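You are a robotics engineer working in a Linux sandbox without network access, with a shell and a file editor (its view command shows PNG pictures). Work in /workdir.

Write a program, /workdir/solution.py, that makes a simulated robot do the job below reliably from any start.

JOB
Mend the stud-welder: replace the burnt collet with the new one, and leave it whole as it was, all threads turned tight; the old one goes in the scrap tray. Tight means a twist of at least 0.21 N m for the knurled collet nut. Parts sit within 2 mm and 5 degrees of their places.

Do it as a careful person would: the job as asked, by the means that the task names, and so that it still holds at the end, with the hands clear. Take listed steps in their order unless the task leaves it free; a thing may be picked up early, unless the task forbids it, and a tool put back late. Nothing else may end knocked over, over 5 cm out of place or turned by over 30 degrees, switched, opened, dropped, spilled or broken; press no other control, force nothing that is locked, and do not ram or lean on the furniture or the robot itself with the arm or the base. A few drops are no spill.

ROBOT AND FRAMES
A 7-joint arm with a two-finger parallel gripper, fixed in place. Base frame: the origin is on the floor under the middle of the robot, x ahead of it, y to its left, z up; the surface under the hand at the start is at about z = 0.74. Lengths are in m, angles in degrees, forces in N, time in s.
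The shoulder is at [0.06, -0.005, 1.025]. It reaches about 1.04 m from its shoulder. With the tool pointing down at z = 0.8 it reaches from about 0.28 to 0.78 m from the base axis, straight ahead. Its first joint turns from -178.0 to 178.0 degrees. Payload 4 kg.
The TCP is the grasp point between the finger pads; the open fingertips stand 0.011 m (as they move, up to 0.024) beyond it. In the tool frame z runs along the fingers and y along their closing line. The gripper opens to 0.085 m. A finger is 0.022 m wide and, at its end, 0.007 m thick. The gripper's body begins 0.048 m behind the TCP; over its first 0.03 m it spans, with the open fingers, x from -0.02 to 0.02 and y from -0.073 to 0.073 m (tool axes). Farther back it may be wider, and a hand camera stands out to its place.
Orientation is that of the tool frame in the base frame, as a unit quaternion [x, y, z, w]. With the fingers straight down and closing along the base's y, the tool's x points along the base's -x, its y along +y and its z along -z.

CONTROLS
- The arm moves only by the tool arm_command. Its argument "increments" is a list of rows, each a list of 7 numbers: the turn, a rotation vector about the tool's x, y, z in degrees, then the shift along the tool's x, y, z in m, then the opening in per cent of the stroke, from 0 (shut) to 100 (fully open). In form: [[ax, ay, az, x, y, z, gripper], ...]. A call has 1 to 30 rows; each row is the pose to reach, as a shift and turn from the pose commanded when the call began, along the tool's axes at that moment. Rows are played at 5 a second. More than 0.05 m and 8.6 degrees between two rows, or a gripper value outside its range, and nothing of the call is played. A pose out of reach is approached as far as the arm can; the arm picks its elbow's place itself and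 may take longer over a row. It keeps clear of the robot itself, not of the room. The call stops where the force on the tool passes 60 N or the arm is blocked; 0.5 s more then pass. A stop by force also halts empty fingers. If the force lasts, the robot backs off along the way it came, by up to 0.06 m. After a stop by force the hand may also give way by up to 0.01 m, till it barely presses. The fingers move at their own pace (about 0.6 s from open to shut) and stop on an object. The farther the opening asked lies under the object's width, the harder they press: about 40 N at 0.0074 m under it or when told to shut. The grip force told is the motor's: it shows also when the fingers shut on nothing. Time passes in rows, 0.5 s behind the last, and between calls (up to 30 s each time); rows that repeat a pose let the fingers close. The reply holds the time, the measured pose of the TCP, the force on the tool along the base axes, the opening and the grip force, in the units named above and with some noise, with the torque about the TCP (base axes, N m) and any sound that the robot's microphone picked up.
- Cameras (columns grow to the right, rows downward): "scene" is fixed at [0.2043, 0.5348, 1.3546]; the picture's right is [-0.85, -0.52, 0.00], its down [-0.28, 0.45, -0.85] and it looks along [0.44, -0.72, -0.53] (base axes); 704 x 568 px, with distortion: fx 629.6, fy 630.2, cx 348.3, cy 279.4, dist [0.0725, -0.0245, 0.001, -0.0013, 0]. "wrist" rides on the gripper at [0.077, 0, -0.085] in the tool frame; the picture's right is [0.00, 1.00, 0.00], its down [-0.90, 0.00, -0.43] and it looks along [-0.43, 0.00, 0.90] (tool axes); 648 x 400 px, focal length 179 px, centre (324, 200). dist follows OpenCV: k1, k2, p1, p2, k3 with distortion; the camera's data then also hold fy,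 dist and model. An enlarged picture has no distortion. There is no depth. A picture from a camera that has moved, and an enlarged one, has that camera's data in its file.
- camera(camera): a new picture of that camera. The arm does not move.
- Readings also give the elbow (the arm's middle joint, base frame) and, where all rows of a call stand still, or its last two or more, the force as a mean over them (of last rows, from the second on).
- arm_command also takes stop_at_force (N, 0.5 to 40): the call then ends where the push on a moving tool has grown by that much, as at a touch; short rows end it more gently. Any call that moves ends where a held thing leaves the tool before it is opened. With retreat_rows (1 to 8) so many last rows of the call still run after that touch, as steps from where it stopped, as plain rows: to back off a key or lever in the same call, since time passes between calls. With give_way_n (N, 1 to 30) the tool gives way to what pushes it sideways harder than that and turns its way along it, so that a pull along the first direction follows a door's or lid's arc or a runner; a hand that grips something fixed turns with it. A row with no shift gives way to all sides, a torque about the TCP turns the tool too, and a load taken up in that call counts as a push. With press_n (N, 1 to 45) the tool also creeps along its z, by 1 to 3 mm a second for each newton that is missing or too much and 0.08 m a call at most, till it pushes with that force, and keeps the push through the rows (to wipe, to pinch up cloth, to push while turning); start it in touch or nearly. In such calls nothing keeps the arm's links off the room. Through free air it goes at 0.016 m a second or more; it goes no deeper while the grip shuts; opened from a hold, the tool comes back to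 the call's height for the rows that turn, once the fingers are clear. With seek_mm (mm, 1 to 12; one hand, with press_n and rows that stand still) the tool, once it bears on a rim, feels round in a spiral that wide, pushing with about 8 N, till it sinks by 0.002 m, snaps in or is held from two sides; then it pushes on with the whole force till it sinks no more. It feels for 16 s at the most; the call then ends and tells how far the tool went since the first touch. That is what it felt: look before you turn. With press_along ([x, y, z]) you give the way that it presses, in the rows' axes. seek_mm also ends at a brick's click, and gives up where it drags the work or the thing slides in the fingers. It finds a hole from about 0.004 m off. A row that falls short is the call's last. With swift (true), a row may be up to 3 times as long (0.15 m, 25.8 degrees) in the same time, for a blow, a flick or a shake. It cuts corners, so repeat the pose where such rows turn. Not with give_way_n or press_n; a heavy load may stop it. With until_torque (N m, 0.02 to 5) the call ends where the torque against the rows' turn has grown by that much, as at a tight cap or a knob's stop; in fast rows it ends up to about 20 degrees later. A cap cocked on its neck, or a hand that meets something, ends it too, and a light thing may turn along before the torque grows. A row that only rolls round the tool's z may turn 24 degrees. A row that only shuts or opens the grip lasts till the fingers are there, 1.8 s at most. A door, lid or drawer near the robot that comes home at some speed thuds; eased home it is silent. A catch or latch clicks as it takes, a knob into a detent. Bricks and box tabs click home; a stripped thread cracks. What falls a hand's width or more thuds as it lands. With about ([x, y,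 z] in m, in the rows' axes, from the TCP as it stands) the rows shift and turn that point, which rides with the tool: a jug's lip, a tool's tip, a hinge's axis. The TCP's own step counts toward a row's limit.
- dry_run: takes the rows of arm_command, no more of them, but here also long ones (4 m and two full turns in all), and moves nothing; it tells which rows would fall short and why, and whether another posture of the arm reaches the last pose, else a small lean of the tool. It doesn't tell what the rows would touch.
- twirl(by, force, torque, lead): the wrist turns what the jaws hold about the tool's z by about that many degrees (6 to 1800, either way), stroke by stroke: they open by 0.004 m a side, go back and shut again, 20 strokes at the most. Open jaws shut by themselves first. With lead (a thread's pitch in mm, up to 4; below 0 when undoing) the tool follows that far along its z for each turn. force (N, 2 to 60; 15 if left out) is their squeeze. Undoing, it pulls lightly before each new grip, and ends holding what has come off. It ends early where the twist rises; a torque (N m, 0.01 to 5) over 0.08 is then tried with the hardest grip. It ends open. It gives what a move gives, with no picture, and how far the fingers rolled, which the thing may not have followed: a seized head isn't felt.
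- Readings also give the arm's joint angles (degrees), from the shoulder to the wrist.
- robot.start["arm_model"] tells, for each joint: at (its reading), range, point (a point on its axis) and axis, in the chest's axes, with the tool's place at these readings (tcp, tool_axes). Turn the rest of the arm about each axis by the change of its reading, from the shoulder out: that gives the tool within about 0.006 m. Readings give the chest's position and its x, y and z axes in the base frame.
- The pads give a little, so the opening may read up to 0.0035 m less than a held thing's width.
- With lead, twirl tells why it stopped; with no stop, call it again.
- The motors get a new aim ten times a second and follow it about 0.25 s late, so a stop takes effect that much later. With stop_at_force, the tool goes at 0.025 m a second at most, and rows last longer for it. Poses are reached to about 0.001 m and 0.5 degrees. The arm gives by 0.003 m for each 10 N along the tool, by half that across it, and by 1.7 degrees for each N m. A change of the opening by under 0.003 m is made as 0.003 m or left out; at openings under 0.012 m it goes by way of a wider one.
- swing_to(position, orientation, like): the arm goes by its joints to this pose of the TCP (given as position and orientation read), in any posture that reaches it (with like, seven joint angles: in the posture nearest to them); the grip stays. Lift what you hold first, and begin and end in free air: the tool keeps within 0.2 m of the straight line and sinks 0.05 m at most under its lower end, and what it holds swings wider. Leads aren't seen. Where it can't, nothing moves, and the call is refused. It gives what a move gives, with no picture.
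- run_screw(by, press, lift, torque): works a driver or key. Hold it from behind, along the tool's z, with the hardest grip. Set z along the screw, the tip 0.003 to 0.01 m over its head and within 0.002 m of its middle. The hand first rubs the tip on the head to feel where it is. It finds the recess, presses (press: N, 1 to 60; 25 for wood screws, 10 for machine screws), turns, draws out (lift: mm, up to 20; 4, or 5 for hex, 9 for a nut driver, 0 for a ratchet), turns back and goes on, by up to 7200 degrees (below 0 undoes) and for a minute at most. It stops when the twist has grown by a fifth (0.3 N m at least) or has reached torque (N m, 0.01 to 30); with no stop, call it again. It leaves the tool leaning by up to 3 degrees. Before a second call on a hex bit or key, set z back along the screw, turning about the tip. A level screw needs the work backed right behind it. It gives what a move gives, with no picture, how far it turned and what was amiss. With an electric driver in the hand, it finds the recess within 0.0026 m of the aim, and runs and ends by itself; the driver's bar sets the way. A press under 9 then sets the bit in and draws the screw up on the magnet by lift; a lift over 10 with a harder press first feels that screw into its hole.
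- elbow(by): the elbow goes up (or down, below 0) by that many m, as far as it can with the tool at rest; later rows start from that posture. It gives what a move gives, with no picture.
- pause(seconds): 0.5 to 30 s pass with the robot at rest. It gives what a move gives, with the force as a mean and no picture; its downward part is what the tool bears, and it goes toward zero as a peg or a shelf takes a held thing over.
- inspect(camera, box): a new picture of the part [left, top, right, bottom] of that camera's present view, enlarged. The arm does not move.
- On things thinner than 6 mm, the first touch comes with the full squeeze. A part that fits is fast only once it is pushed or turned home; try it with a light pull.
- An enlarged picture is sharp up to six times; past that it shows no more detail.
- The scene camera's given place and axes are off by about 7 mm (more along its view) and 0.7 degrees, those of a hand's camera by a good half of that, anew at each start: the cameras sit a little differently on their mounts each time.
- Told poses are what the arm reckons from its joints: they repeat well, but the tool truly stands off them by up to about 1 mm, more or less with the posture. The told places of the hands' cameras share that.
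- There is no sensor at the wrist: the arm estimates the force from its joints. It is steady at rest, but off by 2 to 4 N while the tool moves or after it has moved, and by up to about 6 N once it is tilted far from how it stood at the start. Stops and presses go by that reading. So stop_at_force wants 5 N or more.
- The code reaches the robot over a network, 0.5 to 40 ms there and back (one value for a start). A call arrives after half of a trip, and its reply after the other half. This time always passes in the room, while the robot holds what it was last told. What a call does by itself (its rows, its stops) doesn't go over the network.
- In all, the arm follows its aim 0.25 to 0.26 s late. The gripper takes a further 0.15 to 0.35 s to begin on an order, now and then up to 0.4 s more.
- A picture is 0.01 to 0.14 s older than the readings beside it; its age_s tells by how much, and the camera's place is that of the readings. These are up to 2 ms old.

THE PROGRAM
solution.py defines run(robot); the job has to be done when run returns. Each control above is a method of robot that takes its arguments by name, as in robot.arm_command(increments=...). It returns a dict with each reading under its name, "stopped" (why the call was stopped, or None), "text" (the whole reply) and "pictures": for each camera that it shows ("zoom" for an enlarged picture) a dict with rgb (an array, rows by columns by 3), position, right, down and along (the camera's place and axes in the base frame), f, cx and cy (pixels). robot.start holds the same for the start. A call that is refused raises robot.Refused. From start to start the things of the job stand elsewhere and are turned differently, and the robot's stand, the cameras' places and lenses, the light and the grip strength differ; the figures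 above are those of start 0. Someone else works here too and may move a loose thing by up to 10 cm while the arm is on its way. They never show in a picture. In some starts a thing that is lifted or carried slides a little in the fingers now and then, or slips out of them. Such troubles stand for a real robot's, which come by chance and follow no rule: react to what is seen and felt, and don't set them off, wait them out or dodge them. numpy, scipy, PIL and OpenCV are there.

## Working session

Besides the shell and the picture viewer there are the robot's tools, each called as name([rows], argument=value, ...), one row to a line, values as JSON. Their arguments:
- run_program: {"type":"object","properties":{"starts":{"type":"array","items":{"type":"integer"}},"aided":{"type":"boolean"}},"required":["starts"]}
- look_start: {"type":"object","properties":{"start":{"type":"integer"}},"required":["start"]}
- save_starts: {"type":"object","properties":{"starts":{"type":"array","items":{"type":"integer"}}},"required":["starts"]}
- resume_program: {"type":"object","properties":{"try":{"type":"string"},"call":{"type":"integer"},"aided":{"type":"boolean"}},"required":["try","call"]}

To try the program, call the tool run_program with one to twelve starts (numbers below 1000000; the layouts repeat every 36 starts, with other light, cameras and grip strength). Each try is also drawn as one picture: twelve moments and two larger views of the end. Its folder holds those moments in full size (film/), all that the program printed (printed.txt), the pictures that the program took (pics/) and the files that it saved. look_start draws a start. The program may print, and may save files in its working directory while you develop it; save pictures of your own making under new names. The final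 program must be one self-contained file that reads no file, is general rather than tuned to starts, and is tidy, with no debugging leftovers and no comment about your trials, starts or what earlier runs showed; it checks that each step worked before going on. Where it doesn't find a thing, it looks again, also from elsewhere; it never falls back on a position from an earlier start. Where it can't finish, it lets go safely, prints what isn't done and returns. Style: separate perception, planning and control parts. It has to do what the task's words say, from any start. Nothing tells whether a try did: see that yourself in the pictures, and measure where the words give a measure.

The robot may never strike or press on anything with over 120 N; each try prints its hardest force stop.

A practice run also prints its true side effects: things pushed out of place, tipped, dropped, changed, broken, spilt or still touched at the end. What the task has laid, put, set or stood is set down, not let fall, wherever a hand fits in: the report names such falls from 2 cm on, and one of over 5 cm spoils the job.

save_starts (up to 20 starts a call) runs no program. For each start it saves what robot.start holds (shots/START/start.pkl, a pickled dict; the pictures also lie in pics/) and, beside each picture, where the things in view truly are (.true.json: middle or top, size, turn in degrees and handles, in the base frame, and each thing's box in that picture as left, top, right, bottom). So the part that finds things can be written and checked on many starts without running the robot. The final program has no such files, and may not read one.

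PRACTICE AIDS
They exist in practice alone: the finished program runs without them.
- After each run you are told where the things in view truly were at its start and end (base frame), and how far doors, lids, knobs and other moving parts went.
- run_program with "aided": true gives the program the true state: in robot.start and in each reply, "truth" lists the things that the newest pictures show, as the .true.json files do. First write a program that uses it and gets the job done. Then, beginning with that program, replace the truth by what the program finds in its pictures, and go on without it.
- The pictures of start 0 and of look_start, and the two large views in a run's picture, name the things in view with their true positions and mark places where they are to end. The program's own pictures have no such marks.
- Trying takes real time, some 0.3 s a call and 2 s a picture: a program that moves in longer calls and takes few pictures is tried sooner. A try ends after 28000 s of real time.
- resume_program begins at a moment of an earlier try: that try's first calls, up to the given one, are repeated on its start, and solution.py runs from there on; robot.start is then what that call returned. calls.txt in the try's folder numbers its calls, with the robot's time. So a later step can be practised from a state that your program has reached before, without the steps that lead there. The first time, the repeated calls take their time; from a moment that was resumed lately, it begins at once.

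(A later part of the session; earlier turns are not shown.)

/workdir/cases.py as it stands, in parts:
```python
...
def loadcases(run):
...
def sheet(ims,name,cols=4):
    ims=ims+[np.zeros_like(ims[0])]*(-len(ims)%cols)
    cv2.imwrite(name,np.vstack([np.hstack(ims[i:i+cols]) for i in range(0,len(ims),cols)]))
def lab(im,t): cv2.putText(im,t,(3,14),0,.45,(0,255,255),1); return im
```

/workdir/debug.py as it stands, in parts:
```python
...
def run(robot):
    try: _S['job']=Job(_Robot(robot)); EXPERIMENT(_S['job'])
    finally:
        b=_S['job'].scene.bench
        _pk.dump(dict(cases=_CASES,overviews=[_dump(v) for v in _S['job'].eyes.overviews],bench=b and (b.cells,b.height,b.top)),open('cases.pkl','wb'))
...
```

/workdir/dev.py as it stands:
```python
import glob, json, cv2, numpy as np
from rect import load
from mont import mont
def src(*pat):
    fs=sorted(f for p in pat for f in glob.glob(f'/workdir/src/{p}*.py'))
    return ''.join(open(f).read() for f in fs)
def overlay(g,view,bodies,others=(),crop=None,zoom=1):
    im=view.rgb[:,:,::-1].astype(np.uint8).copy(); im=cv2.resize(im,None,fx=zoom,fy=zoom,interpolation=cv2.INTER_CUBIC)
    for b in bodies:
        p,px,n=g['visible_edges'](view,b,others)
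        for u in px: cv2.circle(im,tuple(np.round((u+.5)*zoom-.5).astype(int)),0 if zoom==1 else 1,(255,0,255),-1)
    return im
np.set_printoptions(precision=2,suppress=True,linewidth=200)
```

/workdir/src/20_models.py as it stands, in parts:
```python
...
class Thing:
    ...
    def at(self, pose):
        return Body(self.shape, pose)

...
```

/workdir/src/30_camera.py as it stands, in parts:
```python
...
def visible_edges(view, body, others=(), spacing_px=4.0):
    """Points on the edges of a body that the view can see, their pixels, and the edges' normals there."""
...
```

run_program(starts=[3,7,12,15], aided=true)

```text
start 3: the program ran to its end; ended at 1527 s after 808 calls; force stops 0; side effects: sg guard on the floor; picture: runs/025_start3/film.png
truly, at the start (base frame, m): new collet middle [0.761, 0.061, 0.767], turned 76.0 degrees; white spatter guard middle [0.69, -0.13, 0.841], turned -90.0 degrees; knurled collet nut middle [0.69, -0.13, 0.835], turned -90.0 degrees; gun foot middle [0.69, -0.13, 0.876], turned -90.0 degrees; scrap top [0.69, 0.26, 0.744], turned -90.0 degrees
truly, at the end (base frame, m): new collet middle [0.591, -0.288, 0.767], turned 112.0 degrees; knurled collet nut middle [0.614, -0.176, 0.755], turned -172.0 degrees; gun foot middle [0.489, -0.171, 0.754], turned -91.0 degrees; burnt collet middle [0.55, -0.03, 0.767], turned -119.0 degrees; scrap top [0.69, 0.26, 0.744], turned -90.0 degrees
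Trying again, as the hand can't get at the spatter guard
Trying again, as the hand can't get at the spatter guard
Trying again, as the hand can't get at the spatter guard
Trying again, as the hand can't get at the spatter guard
Trying again, as the hand can't get at the spatter guard
Trying again, as the hand can't get at the collet nut
Trying again, as the hand can't get at the collet nut
Trying again, as the hand can't get at the collet nut
Trying again, as the hand can't get at the collet nut
Trying again, as the hand can't get at the collet nut
Trying again, as the hand can't get at the burnt collet
Trying again, as the hand can't get at the new collet

start 7: the program ran to its end; ended at 2008 s after 774 calls; force stops 0; side effects: sg burnt was dropped, not set down; picture: runs/025_start7/film.png
truly, at the start (base frame, m): new collet middle [0.826, -0.182, 0.767], turned -147.0 degrees; white spatter guard middle [0.64, -0.23, 0.841], turned -90.0 degrees; knurled collet nut middle [0.64, -0.23, 0.835], turned -90.0 degrees; gun foot middle [0.64, -0.23, 0.876], turned -90.0 degrees; scrap top [0.64, 0.16, 0.744], turned -90.0 degrees
truly, at the end (base frame, m): new collet middle [0.594, -0.23, 0.756], turned 101.0 degrees; white spatter guard middle [0.488, -0.346, 0.748], turned 49.0 degrees; knurled collet nut middle [0.562, 0.52, 0.752], turned -19.0 degrees; gun foot middle [0.565, -0.219, 0.761], turned -42.0 degrees; burnt collet middle [0.569, -0.191, 0.751], turned 67.0 degrees; scrap top [0.64, 0.16, 0.744], turned -90.0 degrees; leaflet middle [1.002, -0.115, 0.873], turned -96.0 degrees; scrap tray middle [0.64, 0.16, 0.752], turned -90.0 degrees
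Trying again, as the hand can't get at the gun foot
Trying again, as the gun foot is nowhere to be seen
Trying again, as the hand can't get at the gun foot
Trying again, as the hand can't get at the gun foot
Trying again, as the hand can't get at the gun foot
Trying again, as the fingers met something on their way to the spatter guard
Trying again, as the fingers met something on their way to the spatter guard
Trying again, as the fingers met something on their way to the spatter guard
Trying again, as the fingers met something on their way to the spatter guard
Trying again, as the fingers met something on their way to the spatter guard
Trying again, as the fingers met something on their way to the collet nut
Trying again, as the fingers met something on their way to the collet nut
Trying again, as the hand can't get at the collet nut
Trying again, as the hand can't get at the collet nut
Trying again, as the hand can't get at the collet nut
Trying again, as the hand can't get at the burnt collet
Trying again, as the hand can't get at the burnt collet
Trying again, as the hand can't get at the burnt collet
Trying again, as the hand can't get at the burnt collet
Trying again, as the hand can't get at the burnt collet
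Trying again, as the fingers met something on their way to the new collet
Trying again, as the fingers met something on their way to the new collet
Trying again, as the hand can't get at the new collet
Trying again, as the hand can't get at the new collet
Trying again, as the hand can't get at the new collet

start 12: the program ran to its end; ended at 1923 s after 931 calls; force stops 0; side effects: sg nut was dropped, not set down; sg foot was dropped, not set down; picture: runs/025_start12/film.png
truly, at the start (base frame, m): new collet middle [0.44, -0.67, 0.767], turned -60.0 degrees; white spatter guard middle [0.255, -0.58, 0.841], turned -135.0 degrees; knurled collet nut middle [0.255, -0.58, 0.835], turned -135.0 degrees; gun foot middle [0.255, -0.58, 0.876], turned -135.0 degrees; scrap top [0.53, -0.304, 0.744], turned -135.0 degrees; scrap tray middle [0.53, -0.304, 0.752], turned -135.0 degrees
truly, at the end (base frame, m): new collet middle [0.265, -0.658, 0.754], turned 125.0 degrees; knurled collet nut middle [0.174, -0.459, 0.75], turned 156.0 degrees; gun foot middle [0.055, -0.48, 0.754], turned -116.0 degrees; burnt collet middle [0.255, -0.4, 0.767], turned 51.0 degrees; scrap top [0.53, -0.304, 0.744], turned -135.0 degrees; leaflet middle [0.582, -0.84, 0.873], turned -127.0 degrees
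Trying again, as the hand can't get at the spatter guard
Trying again, as the spatter guard is no longer where it was
Trying again, as the hand can't get at the spatter guard
Trying again, as the hand can't get at the spatter guard
Trying again, as the hand can't get at the spatter guard
Trying again, as the hand can't get at the new collet
Trying again, as the hand can't get at the new collet
Trying again, as the hand can't get at the new collet
Trying again, as the hand can't get at the new collet
Trying again, as the hand can't get at the new collet
Trying again, as the hand can't get at the new collet

start 15: the program ran to its end; ended at 1487 s after 632 calls; force stops 0; side effects: sg foot was dropped, not set down; picture: runs/025_start15/film.png
truly, at the start (base frame, m): new collet middle [0.724, -0.269, 0.767], turned 132.0 degrees; white spatter guard middle [0.64, -0.28, 0.841], turned -90.0 degrees; knurled collet nut middle [0.64, -0.28, 0.835], turned -90.0 degrees; gun foot middle [0.64, -0.28, 0.876], turned -90.0 degrees; burnt collet middle [0.64, -0.28, 0.845], turned -90.0 degrees; scrap top [0.64, 0.11, 0.744], turned -90.0 degrees; scrap tray middle [0.64, 0.11, 0.752], turned -90.0 degrees
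truly, at the end (base frame, m): new collet middle [0.724, -0.269, 0.767], turned 132.0 degrees; white spatter guard middle [0.557, -0.12, 0.748], turned -177.0 degrees; knurled collet nut middle [0.64, -0.28, 0.835], turned -90.0 degrees; gun foot middle [0.548, -0.28, 0.759], turned -94.0 degrees; burnt collet middle [0.64, -0.28, 0.845], turned -90.0 degrees; scrap top [0.64, 0.11, 0.744], turned -90.0 degrees; leaflet middle [1.056, -0.179, 0.873], turned -77.0 degrees; scrap tray middle [0.64, 0.11, 0.752], turned -90.0 degrees
Trying again, as the gun foot is nowhere to be seen
Trying again, as the gun foot is nowhere to be seen
Trying again, as the gun foot is nowhere to be seen
Trying again, as the gun foot is nowhere to be seen
Trying again, as the gun foot is nowhere to be seen
Trying again, as the hand can't get at the spatter guard
Trying again, as the hand can't get at the spatter guard
Trying again, as something is in the way under the spatter guard
Trying again, as the arm fell short (out of reach)
Trying again, as the hand can't get at the spatter guard
Trying again, as the arm fell short (out of reach)
Trying again, as the arm fell short (out of reach)
Trying again, as the hand can't get at the spatter guard
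Trying again, as the hand can't get at the spatter guard
Trying again, as the arm fell short (out of reach)
Trying again, as the arm fell short (out of reach)
Trying again, as the arm fell short (out of reach)
While backing off, the arm fell short (out of reach)
Trying again, as the arm fell short (out of reach)
While backing off, the arm fell short (out of reach)
Trying again, as the arm fell short (out of reach)
While backing off, the arm fell short (out of reach)
Trying again, as the arm fell short (out of reach)
While backing off, the arm fell short (stopped in row 8: the arm was blocked; the commanded pose is now the measured one)
While backing off, the arm fell short (out of reach)
Trying again, as the arm fell short (out of reach)
While backing off, the arm fell short (out of reach)
Trying again, as the arm fell short (out of reach)
While backing off, the arm fell short (out of reach)
Trying again, as the arm fell short (out of reach)
While backing off, the arm fell short (out of reach)
Trying again, as the arm fell short (out of reach)
While backing off, the arm fell short (out of reach)
Trying again, as the arm fell short (out of reach)
While backing off, the arm fell short (out of reach)
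Trying again, as the arm fell short (out of reach)
While backing off, the arm fell short (out of reach)
Trying again, as the arm fell short (out of reach)
While backing off, the arm fell short (out of reach)
Trying again, as the arm fell short (out of reach)
While backing off, the arm fell short (out of reach)
Trying again, as the arm fell short (out of reach)
While backing off, the arm fell short (out of reach)
Trying again, as the arm fell short (out of reach)
While backing off, the arm fell short (out of reach)
```

```bash
cd /workdir; for d in runs/025*; do echo == $d; grep -E '@@|##' $d/log.txt | cut -c1-170; done
```

```text
== runs/025_start12
[ 51  120] @@ DROP gun foot from [-195.9  -65.    60.8]
[ 68  155] @@ OK gun foot calls 16
[ 71  166] @@ DROP gun foot from [-163.6  -54.4   60. ]
[ 96  234] @@ OK gun foot calls 24
[ 99  242] @@ DROP gun foot from [-33.4 -10.9 159.6]
[117  277] @@ OK gun foot calls 17
[119  285] @@ DROP gun foot from [  0.   -0.2 158.8]
[131  311] @@ OK gun foot calls 11
[148  348] @@ DROP spatter guard from [-141.2   64.4   60. ]
[167  383] @@ OK spatter guard calls 18
[170  393] @@ DROP spatter guard from [-98.7  45.3  91.9]
[189  429] @@ OK spatter guard calls 18
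[192  438] @@ DROP spatter guard from [-70.7  32.2 138.9]
[210  470] @@ OK spatter guard calls 17
[212  476] @@ DROP spatter guard from [-41.6   6.5 155.8]
[246  562] ## Trying again, as the hand can't get at the spatter guard
[257  585] ## Trying again, as the spatter guard is no longer where it was
[295  680] ## Trying again, as the hand can't get at the spatter guard
[329  752] ## Trying again, as the hand can't get at the spatter guard
[336  768] ## Trying again, as the hand can't get at the spatter guard
[337  774] @@ FAIL spatter guard one step failed again and again
[339  774] @@ []
[412  917] @@ DROP collet nut from [-70.4  13.9 120. ]
[431  949] @@ OK collet nut calls 18
[433  954] @@ DROP collet nut from [-190.4    7.1   59.8]
[452  990] @@ OK collet nut calls 18
[456 1001] @@ DROP collet nut from [-63.7  12.7 132.4]
[514 1106] @@ OK collet nut calls 57
[517 1117] @@ DROP collet nut from [-113.3   23.3   74.2]
[535 1152] @@ OK collet nut calls 17
[552 1181] @@ DROP burnt collet from [-13.2  12.2 122.9]
[564 1204] @@ OK burnt collet calls 11
[568 1217] @@ DROP burnt collet from [-127.   127.5   44.9]
[624 1311] @@ OK burnt collet calls 55
[628 1323] @@ DROP burnt collet from [-115.1  115.    59.8]
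[664 1390] @@ OK burnt collet calls 35
[667 1398] @@ DROP burnt collet from [-50.7  51.3 114.6]
[703 1462] @@ OK burnt collet calls 35
[723 1508] @@ DROP new collet from [ 37.2 132.1  83. ]
[774 1598] @@ OK new collet calls 50
[776 1602] @@ DROP new collet from [ -60.  -133.9   60.1]
[811 1669] @@ OK new collet calls 34
[815 1680] @@ DROP new collet from [  4.7  16.6 152.9]
[820 1689] ## Trying again, as the hand can't get at the new collet
[896 1842] @@ OK new collet calls 80
[899 1852] @@ DROP new collet from [ 14.8  49.5 157.5]
[908 1872] ## Trying again, as the hand can't get at the new collet
[913 1886] ## Trying again, as the hand can't get at the new collet
[918 1900] ## Trying again, as the hand can't get at the new collet
[923 1910] ## Trying again, as the hand can't get at the new collet
[928 1920] ## Trying again, as the hand can't get at the new collet
[929 1923] @@ FAIL new collet one step failed again and again
[931 1923] @@ [{'name': 'new collet', 'centre': [0.265, -0.658, 0.754], 'size': [0.018, 0.018, 0.054], 'yaw': 125.0, 'tilt': 112, 'foot_top_z': [0.734, 0.775]}]
== runs/025_start15
[ 46  105] @@ DROP gun foot from [-100.1    0.1   95.2]
[ 82  170] @@ OK gun foot calls 35
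[ 84  176] @@ DROP gun foot from [-17.    0.1 159.4]
[107  222] @@ OK gun foot calls 22
[110  231] @@ DROP gun foot from [-66.3   0.3 144.4]
[128  266] @@ OK gun foot calls 17
[131  275] @@ DROP gun foot from [-75.2   0.1 131.3]
[183  420] ## Trying again, as the gun foot is nowhere to be seen
[231  566] ## Trying again, as the gun foot is nowhere to be seen
[279  712] ## Trying again, as the gun foot is nowhere to be seen
[328  864] ## Trying again, as the gun foot is nowhere to be seen
[375 1012] ## Trying again, as the gun foot is nowhere to be seen
[376 1019] @@ FAIL gun foot one step failed again and again
[378 1019] @@ [{'name': 'gun foot', 'centre': [0.548, -0.28, 0.759], 'size': [0.128, 0.038, 0.027], 'yaw': -94.0, 'tilt': 90, 'foot_top_z': [0.74, 0.778]}]
[387 1041] @@ DROP spatter guard from [-116.2   -0.4   76.8]
[398 1060] ## Trying again, as the hand can't get at the spatter guard
[412 1092] ## Trying again, as the hand can't get at the spatter guard
[444 1161] ## Trying again, as something is in the way under the spatter guard
[447 1171] ## Trying again, as the arm fell short (out of reach)
[492 1238] @@ OK spatter guard calls 104
[494 1246] @@ DROP spatter guard from [-64.1  64.6 115.8]
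[508 1270] ## Trying again, as the hand can't get at the spatter guard
[531 1320] ## Trying again, as the arm fell short (out of reach)
[533 1323] ## Trying again, as the arm fell short (out of reach)
[546 1346] ## Trying again, as the hand can't get at the spatter guard
[565 1383] ## Trying again, as the hand can't get at the spatter guard
[566 1389] @@ FAIL spatter guard one step failed again and again
[568 1389] @@ [{'name': 'white spatter guard', 'centre': [0.557, -0.12, 0.748], 'size': [0.04, 0.04, 0.016], 'yaw': -177.0, 'tilt': 0, 'foot_top_z': [0.74, 0.756]}]
[569 1391] ## Trying again, as the arm fell short (out of reach)
[571 1394] ## Trying again, as the arm fell short (out of reach)
[573 1397] ## Trying again, as the arm fell short (out of reach)
[574 1399] ## While backing off, the arm fell short (out of reach)
[575 1400] ## Trying again, as the arm fell short (out of reach)
[576 1401] ## While backing off, the arm fell short (out of reach)
[577 1402] ## Trying again, as the arm fell short (out of reach)
[578 1404] ## While backing off, the arm fell short (out of reach)
[578 1404] @@ FAIL collet nut one step failed again and again
[580 1404] @@ [{'name': 'knurled collet nut', 'centre': [0.64, -0.28, 0.835], 'size': [0.032, 0.032, 0.02], 'yaw': -90.0, 'tilt': 0, 'foot_top_z': [0.825, 0.845]}]
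[589 1418] ## Trying again, as the arm fell short (out of reach)
[590 1421] ## While backing off, the arm fell short (stopped in row 8: the arm was blocked; the commanded pose is now the measured one)
[592 1426] @@ real the burnt collet slipped out of the fingers
[593 1427] ## While backing off, the arm fell short (out of reach)
[594 1429] ## Trying again, as the arm fell short (out of reach)
[595 1430] ## While backing off, the arm fell short (out of reach)
[596 1432] ## Trying again, as the arm fell short (out of reach)
[597 1433] ## While backing off, the arm fell short (out of reach)
[598 1434] ## Trying again, as the arm fell short (out of reach)
[599 1435] ## While backing off, the arm fell short (out of reach)
[600 1436] ## Trying again, as the arm fell short (out of reach)
[601 1438] ## While backing off, the arm fell short (out of reach)
[602 1439] ## Trying again, as the arm fell short (out of reach)
[603 1440] ## While backing off, the arm fell short (out of reach)
[603 1440] @@ FAIL burnt collet one step failed again and again
[605 1440] @@ [{'name': 'burnt collet', 'centre': [0.64, -0.28, 0.845], 'size': [0.018, 0.018, 0.054], 'yaw': -90.0, 'tilt': 0, 'foot_top_z': [0.818, 0.872]}]
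[609 1450] ## Trying again, as the arm fell short (out of reach)
[610 1451] ## While backing off, the arm fell short (out of reach)
[614 1458] ## Trying again, as the arm fell short (out of reach)
[615 1460] ## While backing off, the arm fell short (out of reach)
[619 1467] ## Trying again, as the arm fell short (out of reach)
[620 1469] ## While backing off, the arm fell short (out of reach)
[624 1476] ## Trying again, as the arm fell short (out of reach)
[625 1478] ## While backing off, the arm fell short (out of reach)
[629 1486] ## Trying again, as the arm fell short (out of reach)
[630 1487] ## While backing off, the arm fell short (out of reach)
[630 1487] @@ FAIL new collet one step failed again and again
[632 1487] @@ [{'name': 'new collet', 'centre': [0.724, -0.269, 0.767], 'size': [0.018, 0.018, 0.054], 'yaw': 132.0, 'tilt': 0, 'foot_top_z': [0.74, 0.794]}]
== runs/025_start3
[ 38   75] @@ DROP gun foot from [-99.8 -19.9  93.2]
[ 76  147] @@ OK gun foot calls 37
[ 79  158] @@ DROP gun foot from [-199.8  -40.2   60.2]
[ 99  194] @@ OK gun foot calls 19
[102  203] @@ DROP gun foot from [-17.3  -3.1 159.2]
[113  225] @@ OK gun foot calls 10
[116  232] @@ DROP gun foot from [-100.2  -20.5   93.2]
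[152  296] @@ OK gun foot calls 35
[168  326] @@ DROP spatter guard from [-139.5  139.8   30.6]
[187  362] @@ OK spatter guard calls 18
[189  369] @@ DROP spatter guard from [-12.3  11.8 155.5]
[194  378] ## Trying again, as the hand can't get at the spatter guard
[199  387] ## Trying again, as the hand can't get at the spatter guard
[204  397] ## Trying again, as the hand can't get at the spatter guard
[209  406] ## Trying again, as the hand can't get at the spatter guard
[214  415] ## Trying again, as the hand can't get at the spatter guard
[215  419] @@ FAIL spatter guard one step failed again and again
[217  419] @@ []
[290  563] @@ DROP collet nut from [-117.    99.8   59.3]
[345  659] @@ OK collet nut calls 54
[348  670] @@ DROP collet nut from [-140.7  119.9   60.1]
[367  704] @@ OK collet nut calls 18
[369  710] @@ DROP collet nut from [-47.5  42.7 146.8]
[381  734] ## Trying again, as the hand can't get at the collet nut
[387  747] ## Trying again, as the hand can't get at the collet nut
[392  754] ## Trying again, as the hand can't get at the collet nut
[397  763] ## Trying again, as the hand can't get at the collet nut
[402  771] ## Trying again, as the hand can't get at the collet nut
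[403  774] @@ FAIL collet nut one step failed again and again
[405  774] @@ [{'name': 'knurled collet nut', 'centre': [0.616, -0.176, 0.756], 'size': [0.032, 0.032, 0.02], 'yaw': -172.0, 'tilt': 90, 'foot_top_z': [0.734, 0.778]}]
[414  794] @@ DROP burnt collet from [-98.5  69.1  60. ]
[469  894] @@ OK burnt collet calls 54
[473  909] @@ DROP burnt collet from [-140.8  100.5   30. ]
[484  929] ## Trying again, as the hand can't get at the burnt collet
[515  984] @@ OK burnt collet calls 41
[518  994] @@ DROP burnt collet from [-112.3   79.6   60.1]
[571 1089] @@ OK burnt collet calls 52
[573 1094] @@ DROP burnt collet from [-121.6  122.5   59.7]
[628 1192] @@ OK burnt collet calls 54
[647 1231] @@ DROP new collet from [-100.7 -159.6   30.1]
[664 1263] @@ OK new collet calls 16
[666 1267] @@ DROP new collet from [ -82.3 -131.9   60.1]
[719 1360] @@ OK new collet calls 52
[723 1373] @@ DROP new collet from [ -90.3 -145.6   60. ]
[734 1390] ## Trying again, as the hand can't get at the new collet
[764 1445] @@ OK new collet calls 40
[766 1451] @@ DROP new collet from [-42.7 -55.6 119.8]
[802 1518] @@ OK new collet calls 35
== runs/025_start7
[ 41   91] @@ DROP gun foot from [-82.9 -17.1 121.3]
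[ 76  149] ## Trying again, as the hand can't get at the gun foot
[143  397] ## Trying again, as the gun foot is nowhere to be seen
[206  634] ## Trying again, as the hand can't get at the gun foot
[219  682] ## Trying again, as the hand can't get at the gun foot
[232  733] ## Trying again, as the hand can't get at the gun foot
[233  741] @@ FAIL gun foot one step failed again and again
[235  741] @@ [{'name': 'gun foot', 'centre': [0.569, -0.221, 0.766], 'size': [0.128, 0.038, 0.027], 'yaw': -40.0, 'tilt': 86, 'foot_top_z': [0.74, 0.792]}]
[246  769] @@ DROP spatter guard from [-160.2   -0.4   30.2]
[266  805] @@ OK spatter guard calls 19
[268  810] @@ DROP spatter guard from [-70.6   1.5 137.9]
[284  845] ## Trying again, as the fingers met something on their way to the spatter guard
[303  888] ## Trying again, as the fingers met something on their way to the spatter guard
[322  932] ## Trying again, as the fingers met something on their way to the spatter guard
[337  966] ## Trying again, as the fingers met something on their way to the spatter guard
[352  996] ## Trying again, as the fingers met something on their way to the spatter guard
[353  998] @@ FAIL spatter guard one step failed again and again
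[355  998] @@ [{'name': 'white spatter guard', 'centre': [0.488, -0.346, 0.748], 'size': [0.04, 0.04, 0.016], 'yaw': 49.0, 'tilt': 0, 'foot_top_z': [0.74, 0.756]}]
[429 1142] @@ DROP collet nut from [-87.5  -0.3 103.7]
[447 1177] @@ OK collet nut calls 17
[450 1187] @@ DROP collet nut from [-160.6    0.    59.8]
[504 1280] @@ OK collet nut calls 53
[506 1284] @@ DROP collet nut from [-142.8    0.2   59.8]
[525 1319] @@ OK collet nut calls 18
[527 1325] @@ DROP collet nut from [-25.7  -1.7 156.1]
[536 1342] ## Trying again, as the fingers met something on their way to the collet nut
[552 1380] ## Trying again, as the fingers met something on their way to the collet nut
[627 1628] ## Trying again, as the hand can't get at the collet nut
[632 1637] ## Trying again, as the hand can't get at the collet nut
[637 1648] ## Trying again, as the hand can't get at the collet nut
[638 1654] @@ FAIL collet nut one step failed again and again
[640 1654] @@ [{'name': 'knurled collet nut', 'centre': [0.562, 0.52, 0.752], 'size': [0.032, 0.032, 0.02], 'yaw': -19.0, 'tilt': 98, 'foot_top_z': [0.735, 0.77]}]
[649 1676] @@ DROP burnt collet from [-56.   -7.2  96.2]
[659 1693] ## Trying again, as the hand can't get at the burnt collet
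[664 1705] ## Trying again, as the hand can't get at the burnt collet
[669 1713] ## Trying again, as the hand can't get at the burnt collet
[674 1722] ## Trying again, as the hand can't get at the burnt collet
[679 1730] ## Trying again, as the hand can't get at the burnt collet
[680 1733] @@ FAIL burnt collet one step failed again and again
[682 1733] @@ [{'name': 'burnt collet', 'centre': [0.569, -0.191, 0.751], 'size': [0.018, 0.018, 0.054], 'yaw': 66.0, 'tilt': 105, 'foot_top_z': [0.732, 0.77]}]
[696 1765] @@ DROP new collet from [-15.5  -3.3 119.7]
[704 1788] ## Trying again, as the fingers met something on their way to the new collet
[730 1867] ## Trying again, as the fingers met something on their way to the new collet
[753 1934] ## Trying again, as the hand can't get at the new collet
[766 1984] ## Trying again, as the hand can't get at the new collet
[771 2002] ## Trying again, as the hand can't get at the new collet
[772 2008] @@ FAIL new collet one step failed again and again
[774 2008] @@ [{'name': 'new collet', 'centre': [0.594, -0.23, 0.756], 'size': [0.018, 0.018, 0.054], 'yaw': 101.0, 'tilt': 97, 'foot_top_z': [0.744, 0.768]}]
```

```bash
cd /workdir && f(){ awk -v a=$2 -v b=$3 '{n=substr($0,2,3)+0} n>=a&&n<=b' runs/025_start$1/log.txt | grep -v '##' | cut -c1-175; echo; }; f 3 189 200; f 3 369 387; f 12 212 340; f 12 815 828; f 12 899 909
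```

```text
[189  369]    heard thud
[189  369] @@ DROP spatter guard from [-12.3  11.8 155.5]
[194  378] locate spatter guard near [ 689.8 -130.4  844.5] -> [ 671.8 -157.2  762. ] lean 87.7 yaw 5.3 err [-645.3  852.3  742.3] tilt 90 [0.36, 0.96, 0.0, 0.37, 0.0] 
[199  387] locate spatter guard near [ 683.1 -155.1  762.4] -> [ 676.1 -149.5  753.7] lean 80.5 yaw 10.2 err [-641.2  860.3  735. ] tilt 90 [0.96] 

[369  710] @@ DROP collet nut from [-47.5  42.7 146.8]
[381  734] locate collet nut near [ 613.9 -177.6  750. ] -> [ 614.2 -166.3  755.2] lean 89.4 yaw -78.3 err [-0.3 -0.2 -0.7] tilt 90 [0.66, 0.68, 0.71, 0.65, 0.37] (1.1s)
[387  747] locate collet nut near [ 615.7 -176.2  755.3] -> [ 614.3 -166.1  756.5] lean 90.7 yaw 95.2 err [-0.3 -0.   0.4] tilt 90 [0.68] 

[212  476]    heard thud
[212  476] @@ DROP spatter guard from [-41.6   6.5 155.8]
[223  497] locate spatter guard near [ 476.5 -275.4  751.5] -> None  [] 
[227  504] locate spatter guard near [ 576.4 -348.   751.5] -> None  [] 
[232  523] locate spatter guard near [ 512.8 -904.2  751.5] -> None  max 0.35 of 15 (2.5s)
[237  542] locate spatter guard near [ 469.2 -917.8  751.5] -> None  max 0.34 of 16 (2.4s)
[246  562] locate spatter guard near [ 336.8 -458.2  751.5] -> [ 387.9 -434.3  745.9] lean 90.4 yaw -45.0 err [ 374.2 -213.7  691.9] tilt 180 [0.62, 0.56, 0.51, 0.39, 0.32] 
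[253  575] locate spatter guard near [ 379.7 -426.2  745.9] -> [ 392.3 -405.1  810.2] lean 88.8 yaw -45.0 err [ 390.  -195.8  756.4] tilt 180 max 0.46 of 16 (3.8s)
[254  575] grasp spatter guard grip 0 [ 404.1 -416.9  820.9] angles [-45.  24.   0.] posture [666.9   1.7  91.7   3.9] open 60
[257  585] locate_again spatter guard moved None  [0.04] 
[270  607] locate spatter guard near [ 552.3 -284.3  751.5] -> None  [] 
[275  628] locate spatter guard near [-294.2 -670.7  751.5] -> None  max 0.12 of 15 (3.4s)
[281  650] locate spatter guard near [ 554.9 -370.8  751.5] -> None  [] 
[286  658] locate spatter guard near [ 522.6 -254.1  751.5] -> None  [] 
[295  680] locate spatter guard near [ 396.4 -398.   751.5] -> [ 360.6 -403.7  764.5] lean 85.4 yaw -45.0  max 0.49 of 16 (3.8s)
[300  690] locate spatter guard near [ 368.7 -411.8  765.4] -> None  max 0.45 of 17 (3.8s)
[309  711] locate spatter guard near [ 467.3 -287.4  751.5] -> None  [] 
[313  719] locate spatter guard near [ 592.2 -310.7  751.5] -> None  [] 
[317  725] locate spatter guard near [ 554.6 -364.4  751.5] -> None  [] 
[321  733] locate spatter guard near [ 531.  -248.2  751.5] -> None  [] 
[329  752] locate spatter guard near [ 337.3 -461.8  751.5] -> [ 372.6 -395.3  741.1] lean 83.7 yaw -45.0  max 0.48 of 16 (3.8s)
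[336  768] locate spatter guard near [ 380.7 -403.4  742.3] -> [ 361.3 -407.6  740.4] lean 81.6 yaw -45.0 err [ 358.9 -198.2  687.6] tilt 180 max 0.46 of 18 (3.6s)
[337  774] @@ FAIL spatter guard one step failed again and again
[339  774] @@ []
[339  774] grasp collet nut grip 0 [ 255.3 -580.4  853.3] angles [-134.9    0.     0. ] posture [623.1   0.   65.1 -63.7] open 42

[815 1680] @@ DROP new collet from [  4.7  16.6 152.9]
[820 1689] locate new collet near [ 255.3 -580.4  855. ] -> [ 230.4 -534.8  694. ] lean 0.0 yaw -0.0 err [-132.6  -60.8  -27. ] tilt 97 max 0.66 of 11 (2.2s)
[825 1714] locate new collet near [ 230.4 -534.8  731. ] -> None  max 0.44 of 20 (3.1s)

[899 1852] @@ DROP new collet from [ 14.8  49.5 157.5]
[908 1872] locate new collet near [ 267.6 -655.5  777. ] -> [ 268.2 -631.1  750.8] lean 105.1 yaw 89.2 err [  1.9   0.9 -10.3] tilt 112 [0.41, 0.44, 0.63, 0.47, 0.28, 0.23] (1
```

```bash
cd /workdir && f(){ awk -v a=$2 -v b=$3 '{n=substr($0,2,3)+0} n>=a&&n<=b' runs/025_start$1/log.txt | grep -v '##' | cut -c1-195; echo; }; f 15 387 447; f 15 494 575 | grep -v dry
```

```text
[387 1041] @@ DROP spatter guard from [-116.2   -0.4   76.8]
[398 1060] locate spatter guard near [ 542.5 -280.1  751.5] -> [ 520.1 -295.8  750.7] lean 102.8 yaw 177.9 err [ 56.9 -22.4   0.9] tilt 180 max 0.56 of 15 (3.7s)
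[403 1071] locate spatter guard near [ 531.3 -296.7  748.1] -> None  max 0.42 of 16 (3.7s)
[412 1092] locate spatter guard near [ 542.1 -276.8  751.5] -> [ 515.2 -318.9  735.4] lean 102.4 yaw 178.2 err [ 52.  -45.4 -14.3] tilt 180 max 0.56 of 15 (3.7s)
[417 1103] locate spatter guard near [ 526.4 -319.6  732.9] -> None  max 0.40 of 16 (3.9s)
[425 1123] locate spatter guard near [ 543.4 -276.1  751.5] -> None  max 0.27 of 15 (3.8s)
[430 1135] locate spatter guard near [ 471.3 -275.   751.5] -> [ 471.2 -274.6  756.2] lean 178.3 yaw 180.0 err [ 0.3 -0.4  0.2] tilt 180 [0.75, 0.75, 0.75, 0.35, 0.29, 0.3] (1.3s)
[431 1135] grasp spatter guard grip 0 [ 465.  -276.   765.5] angles [-165.   35.    0.] posture [393.7  85.6  32.4 -30.8] open 60
[435 1145] locate_again spatter guard moved [0.6 0.4 0. ] err [ 0.9 -0.   0.2] tilt 180 [0.61] 
[441 1156] locate_in_hand spatter guard slid [-0.1 -0.2 -0. ] turned [0.  0.2 0. ] err [ 0.3 -0.3 -0.4] tilt 89 [0.52, 0.43] 
[442 1159] _lower_onto gap 8.4 F [-1.5, -1.4, 2.4] off [0.2 0.2 0. ] 
[443 1159] locate_in_hand spatter guard slid [-0.  -0.2  0.3] turned [0. 0. 0.] err [ 0.9 -0.4 -1. ] tilt 89 [0.54, 0.38] 
[444 1161] _lower_onto gap 8.0 F [-2.6, -0.7, 3.2] off [0.3 0.3 0. ] 
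[447 1171]    short time: 1170.8
[447 1171]    roll estimate off by 188 [-53.0, 82.0, -26.5, 27.9, 171.7, -117.6, -42.2]

[494 1246] @@ DROP spatter guard from [-64.1  64.6 115.8]
[508 1270] locate spatter guard near [ 530.  -281.5  751.5] -> [ 535.5 -275.4  729.4] lean 88.3 yaw -9.6 err [ -13.5 -156.   -18.4] tilt 0 max 0.52 of 15 (3.7s)
[515 1283] locate spatter guard near [ 547.  -276.2  729.7] -> None  max 0.24 of 16 (3.6s)
[527 1309] locate spatter guard near [ 534.2 -278.9  751.5] -> None  max 0.30 of 15 (3.7s)
[531 1320]    short time: 1319.6
[533 1323]    short time: 1322.8
[546 1346] locate spatter guard near [ 540.7 -278.6  751.5] -> [ 516.7 -318.1  740.7] lean 102.0 yaw 170.6 err [ -32.4 -198.7   -8.9] tilt 0 max 0.52 of 16 (3.6s)
[553 1358] locate spatter guard near [ 528.  -318.9  738.3] -> None  max 0.43 of 16 (3.5s)
[565 1383] locate spatter guard near [ 541.5 -276.   751.5] -> [ 518.5 -318.7  750.4] lean 102.3 yaw 178.2 err [ -30.7 -199.2    0.7] tilt 0 max 0.55 of 15 (3.6s)
[566 1389] @@ FAIL spatter guard one step failed again and again
[568 1389] @@ [{'name': 'white spatter guard', 'centre': [0.557, -0.12, 0.748], 'size': [0.04, 0.04, 0.016], 'yaw': -177.0, 'tilt': 0, 'foot_top_z': [0.74, 0.756]}]
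[568 1389] grasp collet nut grip 0 [ 640.2 -280.2  853.3] angles [-90.   0.   0.] posture [656.7   0.   70.9 -64.6] open 42
[569 1391]    short time: 1390.9
[570 1393] grasp collet nut grip 0 [ 640.2 -280.2  853.3] angles [-90.   0.   0.] posture [656.7   0.   70.9 -64.6] open 42
[571 1394]    short time: 1394.2
[572 1396]    short time: 1396.1
[572 1396] grasp collet nut grip 0 [ 640.2 -280.2  853.3] angles [-90.   0.   0.] posture [656.7   0.   70.9 -64.6] open 42
[573 1397]    short time: 1397.1
[574 1399]    short time: 1398.7
[574 1399] grasp collet nut grip 0 [ 640.2 -280.2  853.3] angles [-90.   0.   0.] posture [656.7   0.   70.9 -64.6] open 42
[575 1400]    short time: 1399.7
```

```bash
cd /workdir && rm -f v/*; python3 - <<'E'
exec(open('/workdir/cases.py').read())
ims=[]
def add(run,ns,k=2):
    for c in loadcases(run)['cases']:
        if c['n'] in ns:
            for v in c['views'][:k]:
                im=v.rgb[:,:,::-1].astype('u1').copy()
                if c['result']:
                    for u in visible_edges(v,c['part'].at(c['result']),c['others'])[1]: cv2.circle(im,tuple(np.round(u).astype(int)),1,(255,0,255),-1)
                ims.append(lab(cv2.resize(im,(389,240)),f"{run[-2:]} {c['n']} {c['kind']}"))
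add('025_start15',(441,443)); add('025_start12',(908,)); add('025_start3',(381,),1); add('025_start7',(76,219,659,771,632),1)
add('025_start7',(704,284),1); add('025_start15',(140,141,142,143,144,145,146,136,137),1)
sheet(ims[:16],'v/a.png',4)
E
f(){ awk -v a=$2 -v b=$3 '{n=substr($0,2,3)+0} n>=a&&n<=b' runs/025_start$1/log.txt | grep -v '##' | cut -c1-175; echo; }; f 7 41 77; f 7 527 560;  f 7 696 707
```

```text
[ 41   91] @@ DROP gun foot from [-82.9 -17.1 121.3]
[ 52  111] locate gun foot near [ 568.8 -218.1  759. ] -> None  max 0.35 of 27 (5.9s)
[ 56  132] locate gun foot near [ 906.5 -218.9  759. ] -> None  max 0.39 of 27 (5.6s)
[ 60  149] locate gun foot near [ 965.  -226.1  759. ] -> [ 905.9 -217.5  758. ] lean 0.0 yaw 174.4 err [336.9   3.5   5.6] tilt 86 max 0.50 of 27 (5.1s)
[ 61  149]    dry row 1 (row 1: joint 4 at its end (1 is at the shoulder); short by 0.043 m and 19.0 degrees; another posture of the arm reaches the last pose)
[ 62  149]    dry row 1, 2 (row 1: joint 4 at its end (1 is at the shoulder); short by 0.045 m and 16.0 degrees; another posture of the arm reaches the last pose)
[ 63  149]    dry row 1 (row 1: joint 4 at its end (1 is at the shoulder); short by 0.043 m and 19.0 degrees; another posture of the arm reaches the last pose)
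[ 64  149]    dry row 1 (row 1: joint 4 at its end (1 is at the shoulder); short by 0.024 m and 12.0 degrees; another posture of the arm reaches the last pose)
[ 65  149]    dry row 1, 2 (row 1: joint 4 at its end (1 is at the shoulder); short by 0.045 m and 16.0 degrees; another posture of the arm reaches the last pose)
[ 66  149]    dry row 1 (row 1: joint 4 at its end (1 is at the shoulder); short by 0.042 m and 16.0 degrees; another posture of the arm reaches the last pose)
[ 67  149]    dry row 1 (row 1: joint 4 at its end (1 is at the shoulder); short by 0.024 m and 12.0 degrees; another posture of the arm reaches the last pose)
[ 68  149]    dry row 1 (row 1: joint 4 at its end (1 is at the shoulder); short by 0.042 m and 16.0 degrees; another posture of the arm reaches the last pose)
[ 69  149]    dry row 1, 2 (row 1: joint 4 at its end (1 is at the shoulder); short by 0.049 m and 17.0 degrees; another posture of the arm reaches the last pose)
[ 70  149]    dry row 1 (row 1: joint 4 at its end (1 is at the shoulder); short by 0.025 m and 11.0 degrees; another posture of the arm reaches the last pose)
[ 71  149]    dry row 1, 2 (row 1: joint 4 at its end (1 is at the shoulder); short by 0.049 m and 17.0 degrees; another posture of the arm reaches the last pose)
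[ 72  149]    dry row 1 (row 1: joint 4 at its end (1 is at the shoulder); short by 0.025 m and 11.0 degrees; another posture of the arm reaches the last pose)
[ 73  149]    dry row 1, 2 (row 1: joint 4 at its end (1 is at the shoulder); short by 0.044 m and 16.0 degrees; another posture of the arm reaches the last pose)
[ 74  149]    dry row 1, 2 (row 1: joint 4 at its end (1 is at the shoulder); short by 0.044 m and 16.0 degrees; another posture of the arm reaches the last pose)
[ 75  149]    dry row 1, 2 (row 1: joint 4 at its end (1 is at the shoulder); short by 0.047 m and 19.0 degrees; another posture of the arm reaches the last pose)
[ 76  149]    dry row 1, 2 (row 1: joint 4 at its end (1 is at the shoulder); short by 0.047 m and 19.0 degrees; another posture of the arm reaches the last pose)

[527 1325] @@ DROP collet nut from [-25.7  -1.7 156.1]
[532 1334] locate collet nut near [ 640.4 -231.   835. ] -> [ 560.5 -232.3  763.9] lean 92.3 yaw -133.9 err [   5.3 -745.    11.5] tilt 98 [0.57, 0.6, 0.55, 0.53, 0.43] (1.0s)
[533 1334] grasp collet nut grip 0 [ 567.9 -224.4  775. ] angles [ 47.1 -15.   -0. ] posture [534.1  22.1  42.4  94.9] open 52
[548 1365] locate collet nut near [ 564.8 -226.1  750. ] -> [ 574.2 -218.8  764.5] lean 89.7 yaw -134.1 err [   5.4 -746.1   12.6] tilt 98 max 0.46 of 15 (3.0s)
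[549 1365] grasp collet nut grip 0 [ 557.9 -236.3  772.2] angles [ 46.8 -55.   -0. ] posture [533.1  64.   64.2 147. ] open 52
[550 1374]    roll estimate off by 62 [-88.6, 86.0, -72.1, 85.2, 25.9, 48.8, 82.7]

[696 1765] @@ DROP new collet from [-15.5  -3.3 119.7]
[701 1774] locate new collet near [ 640.4 -231.   855. ] -> [ 596.2 -191.6  784.2] lean 99.1 yaw 60.0 err [-46.   12.2 -76. ] tilt 29 max 0.49 of 17 (3.5s)
[702 1774] grasp new collet grip 0 [ 572.5 -233.3  797.9] angles [-119.6   35.     0. ] posture [572.3  39.5  61.7 -53.6] open 32
```

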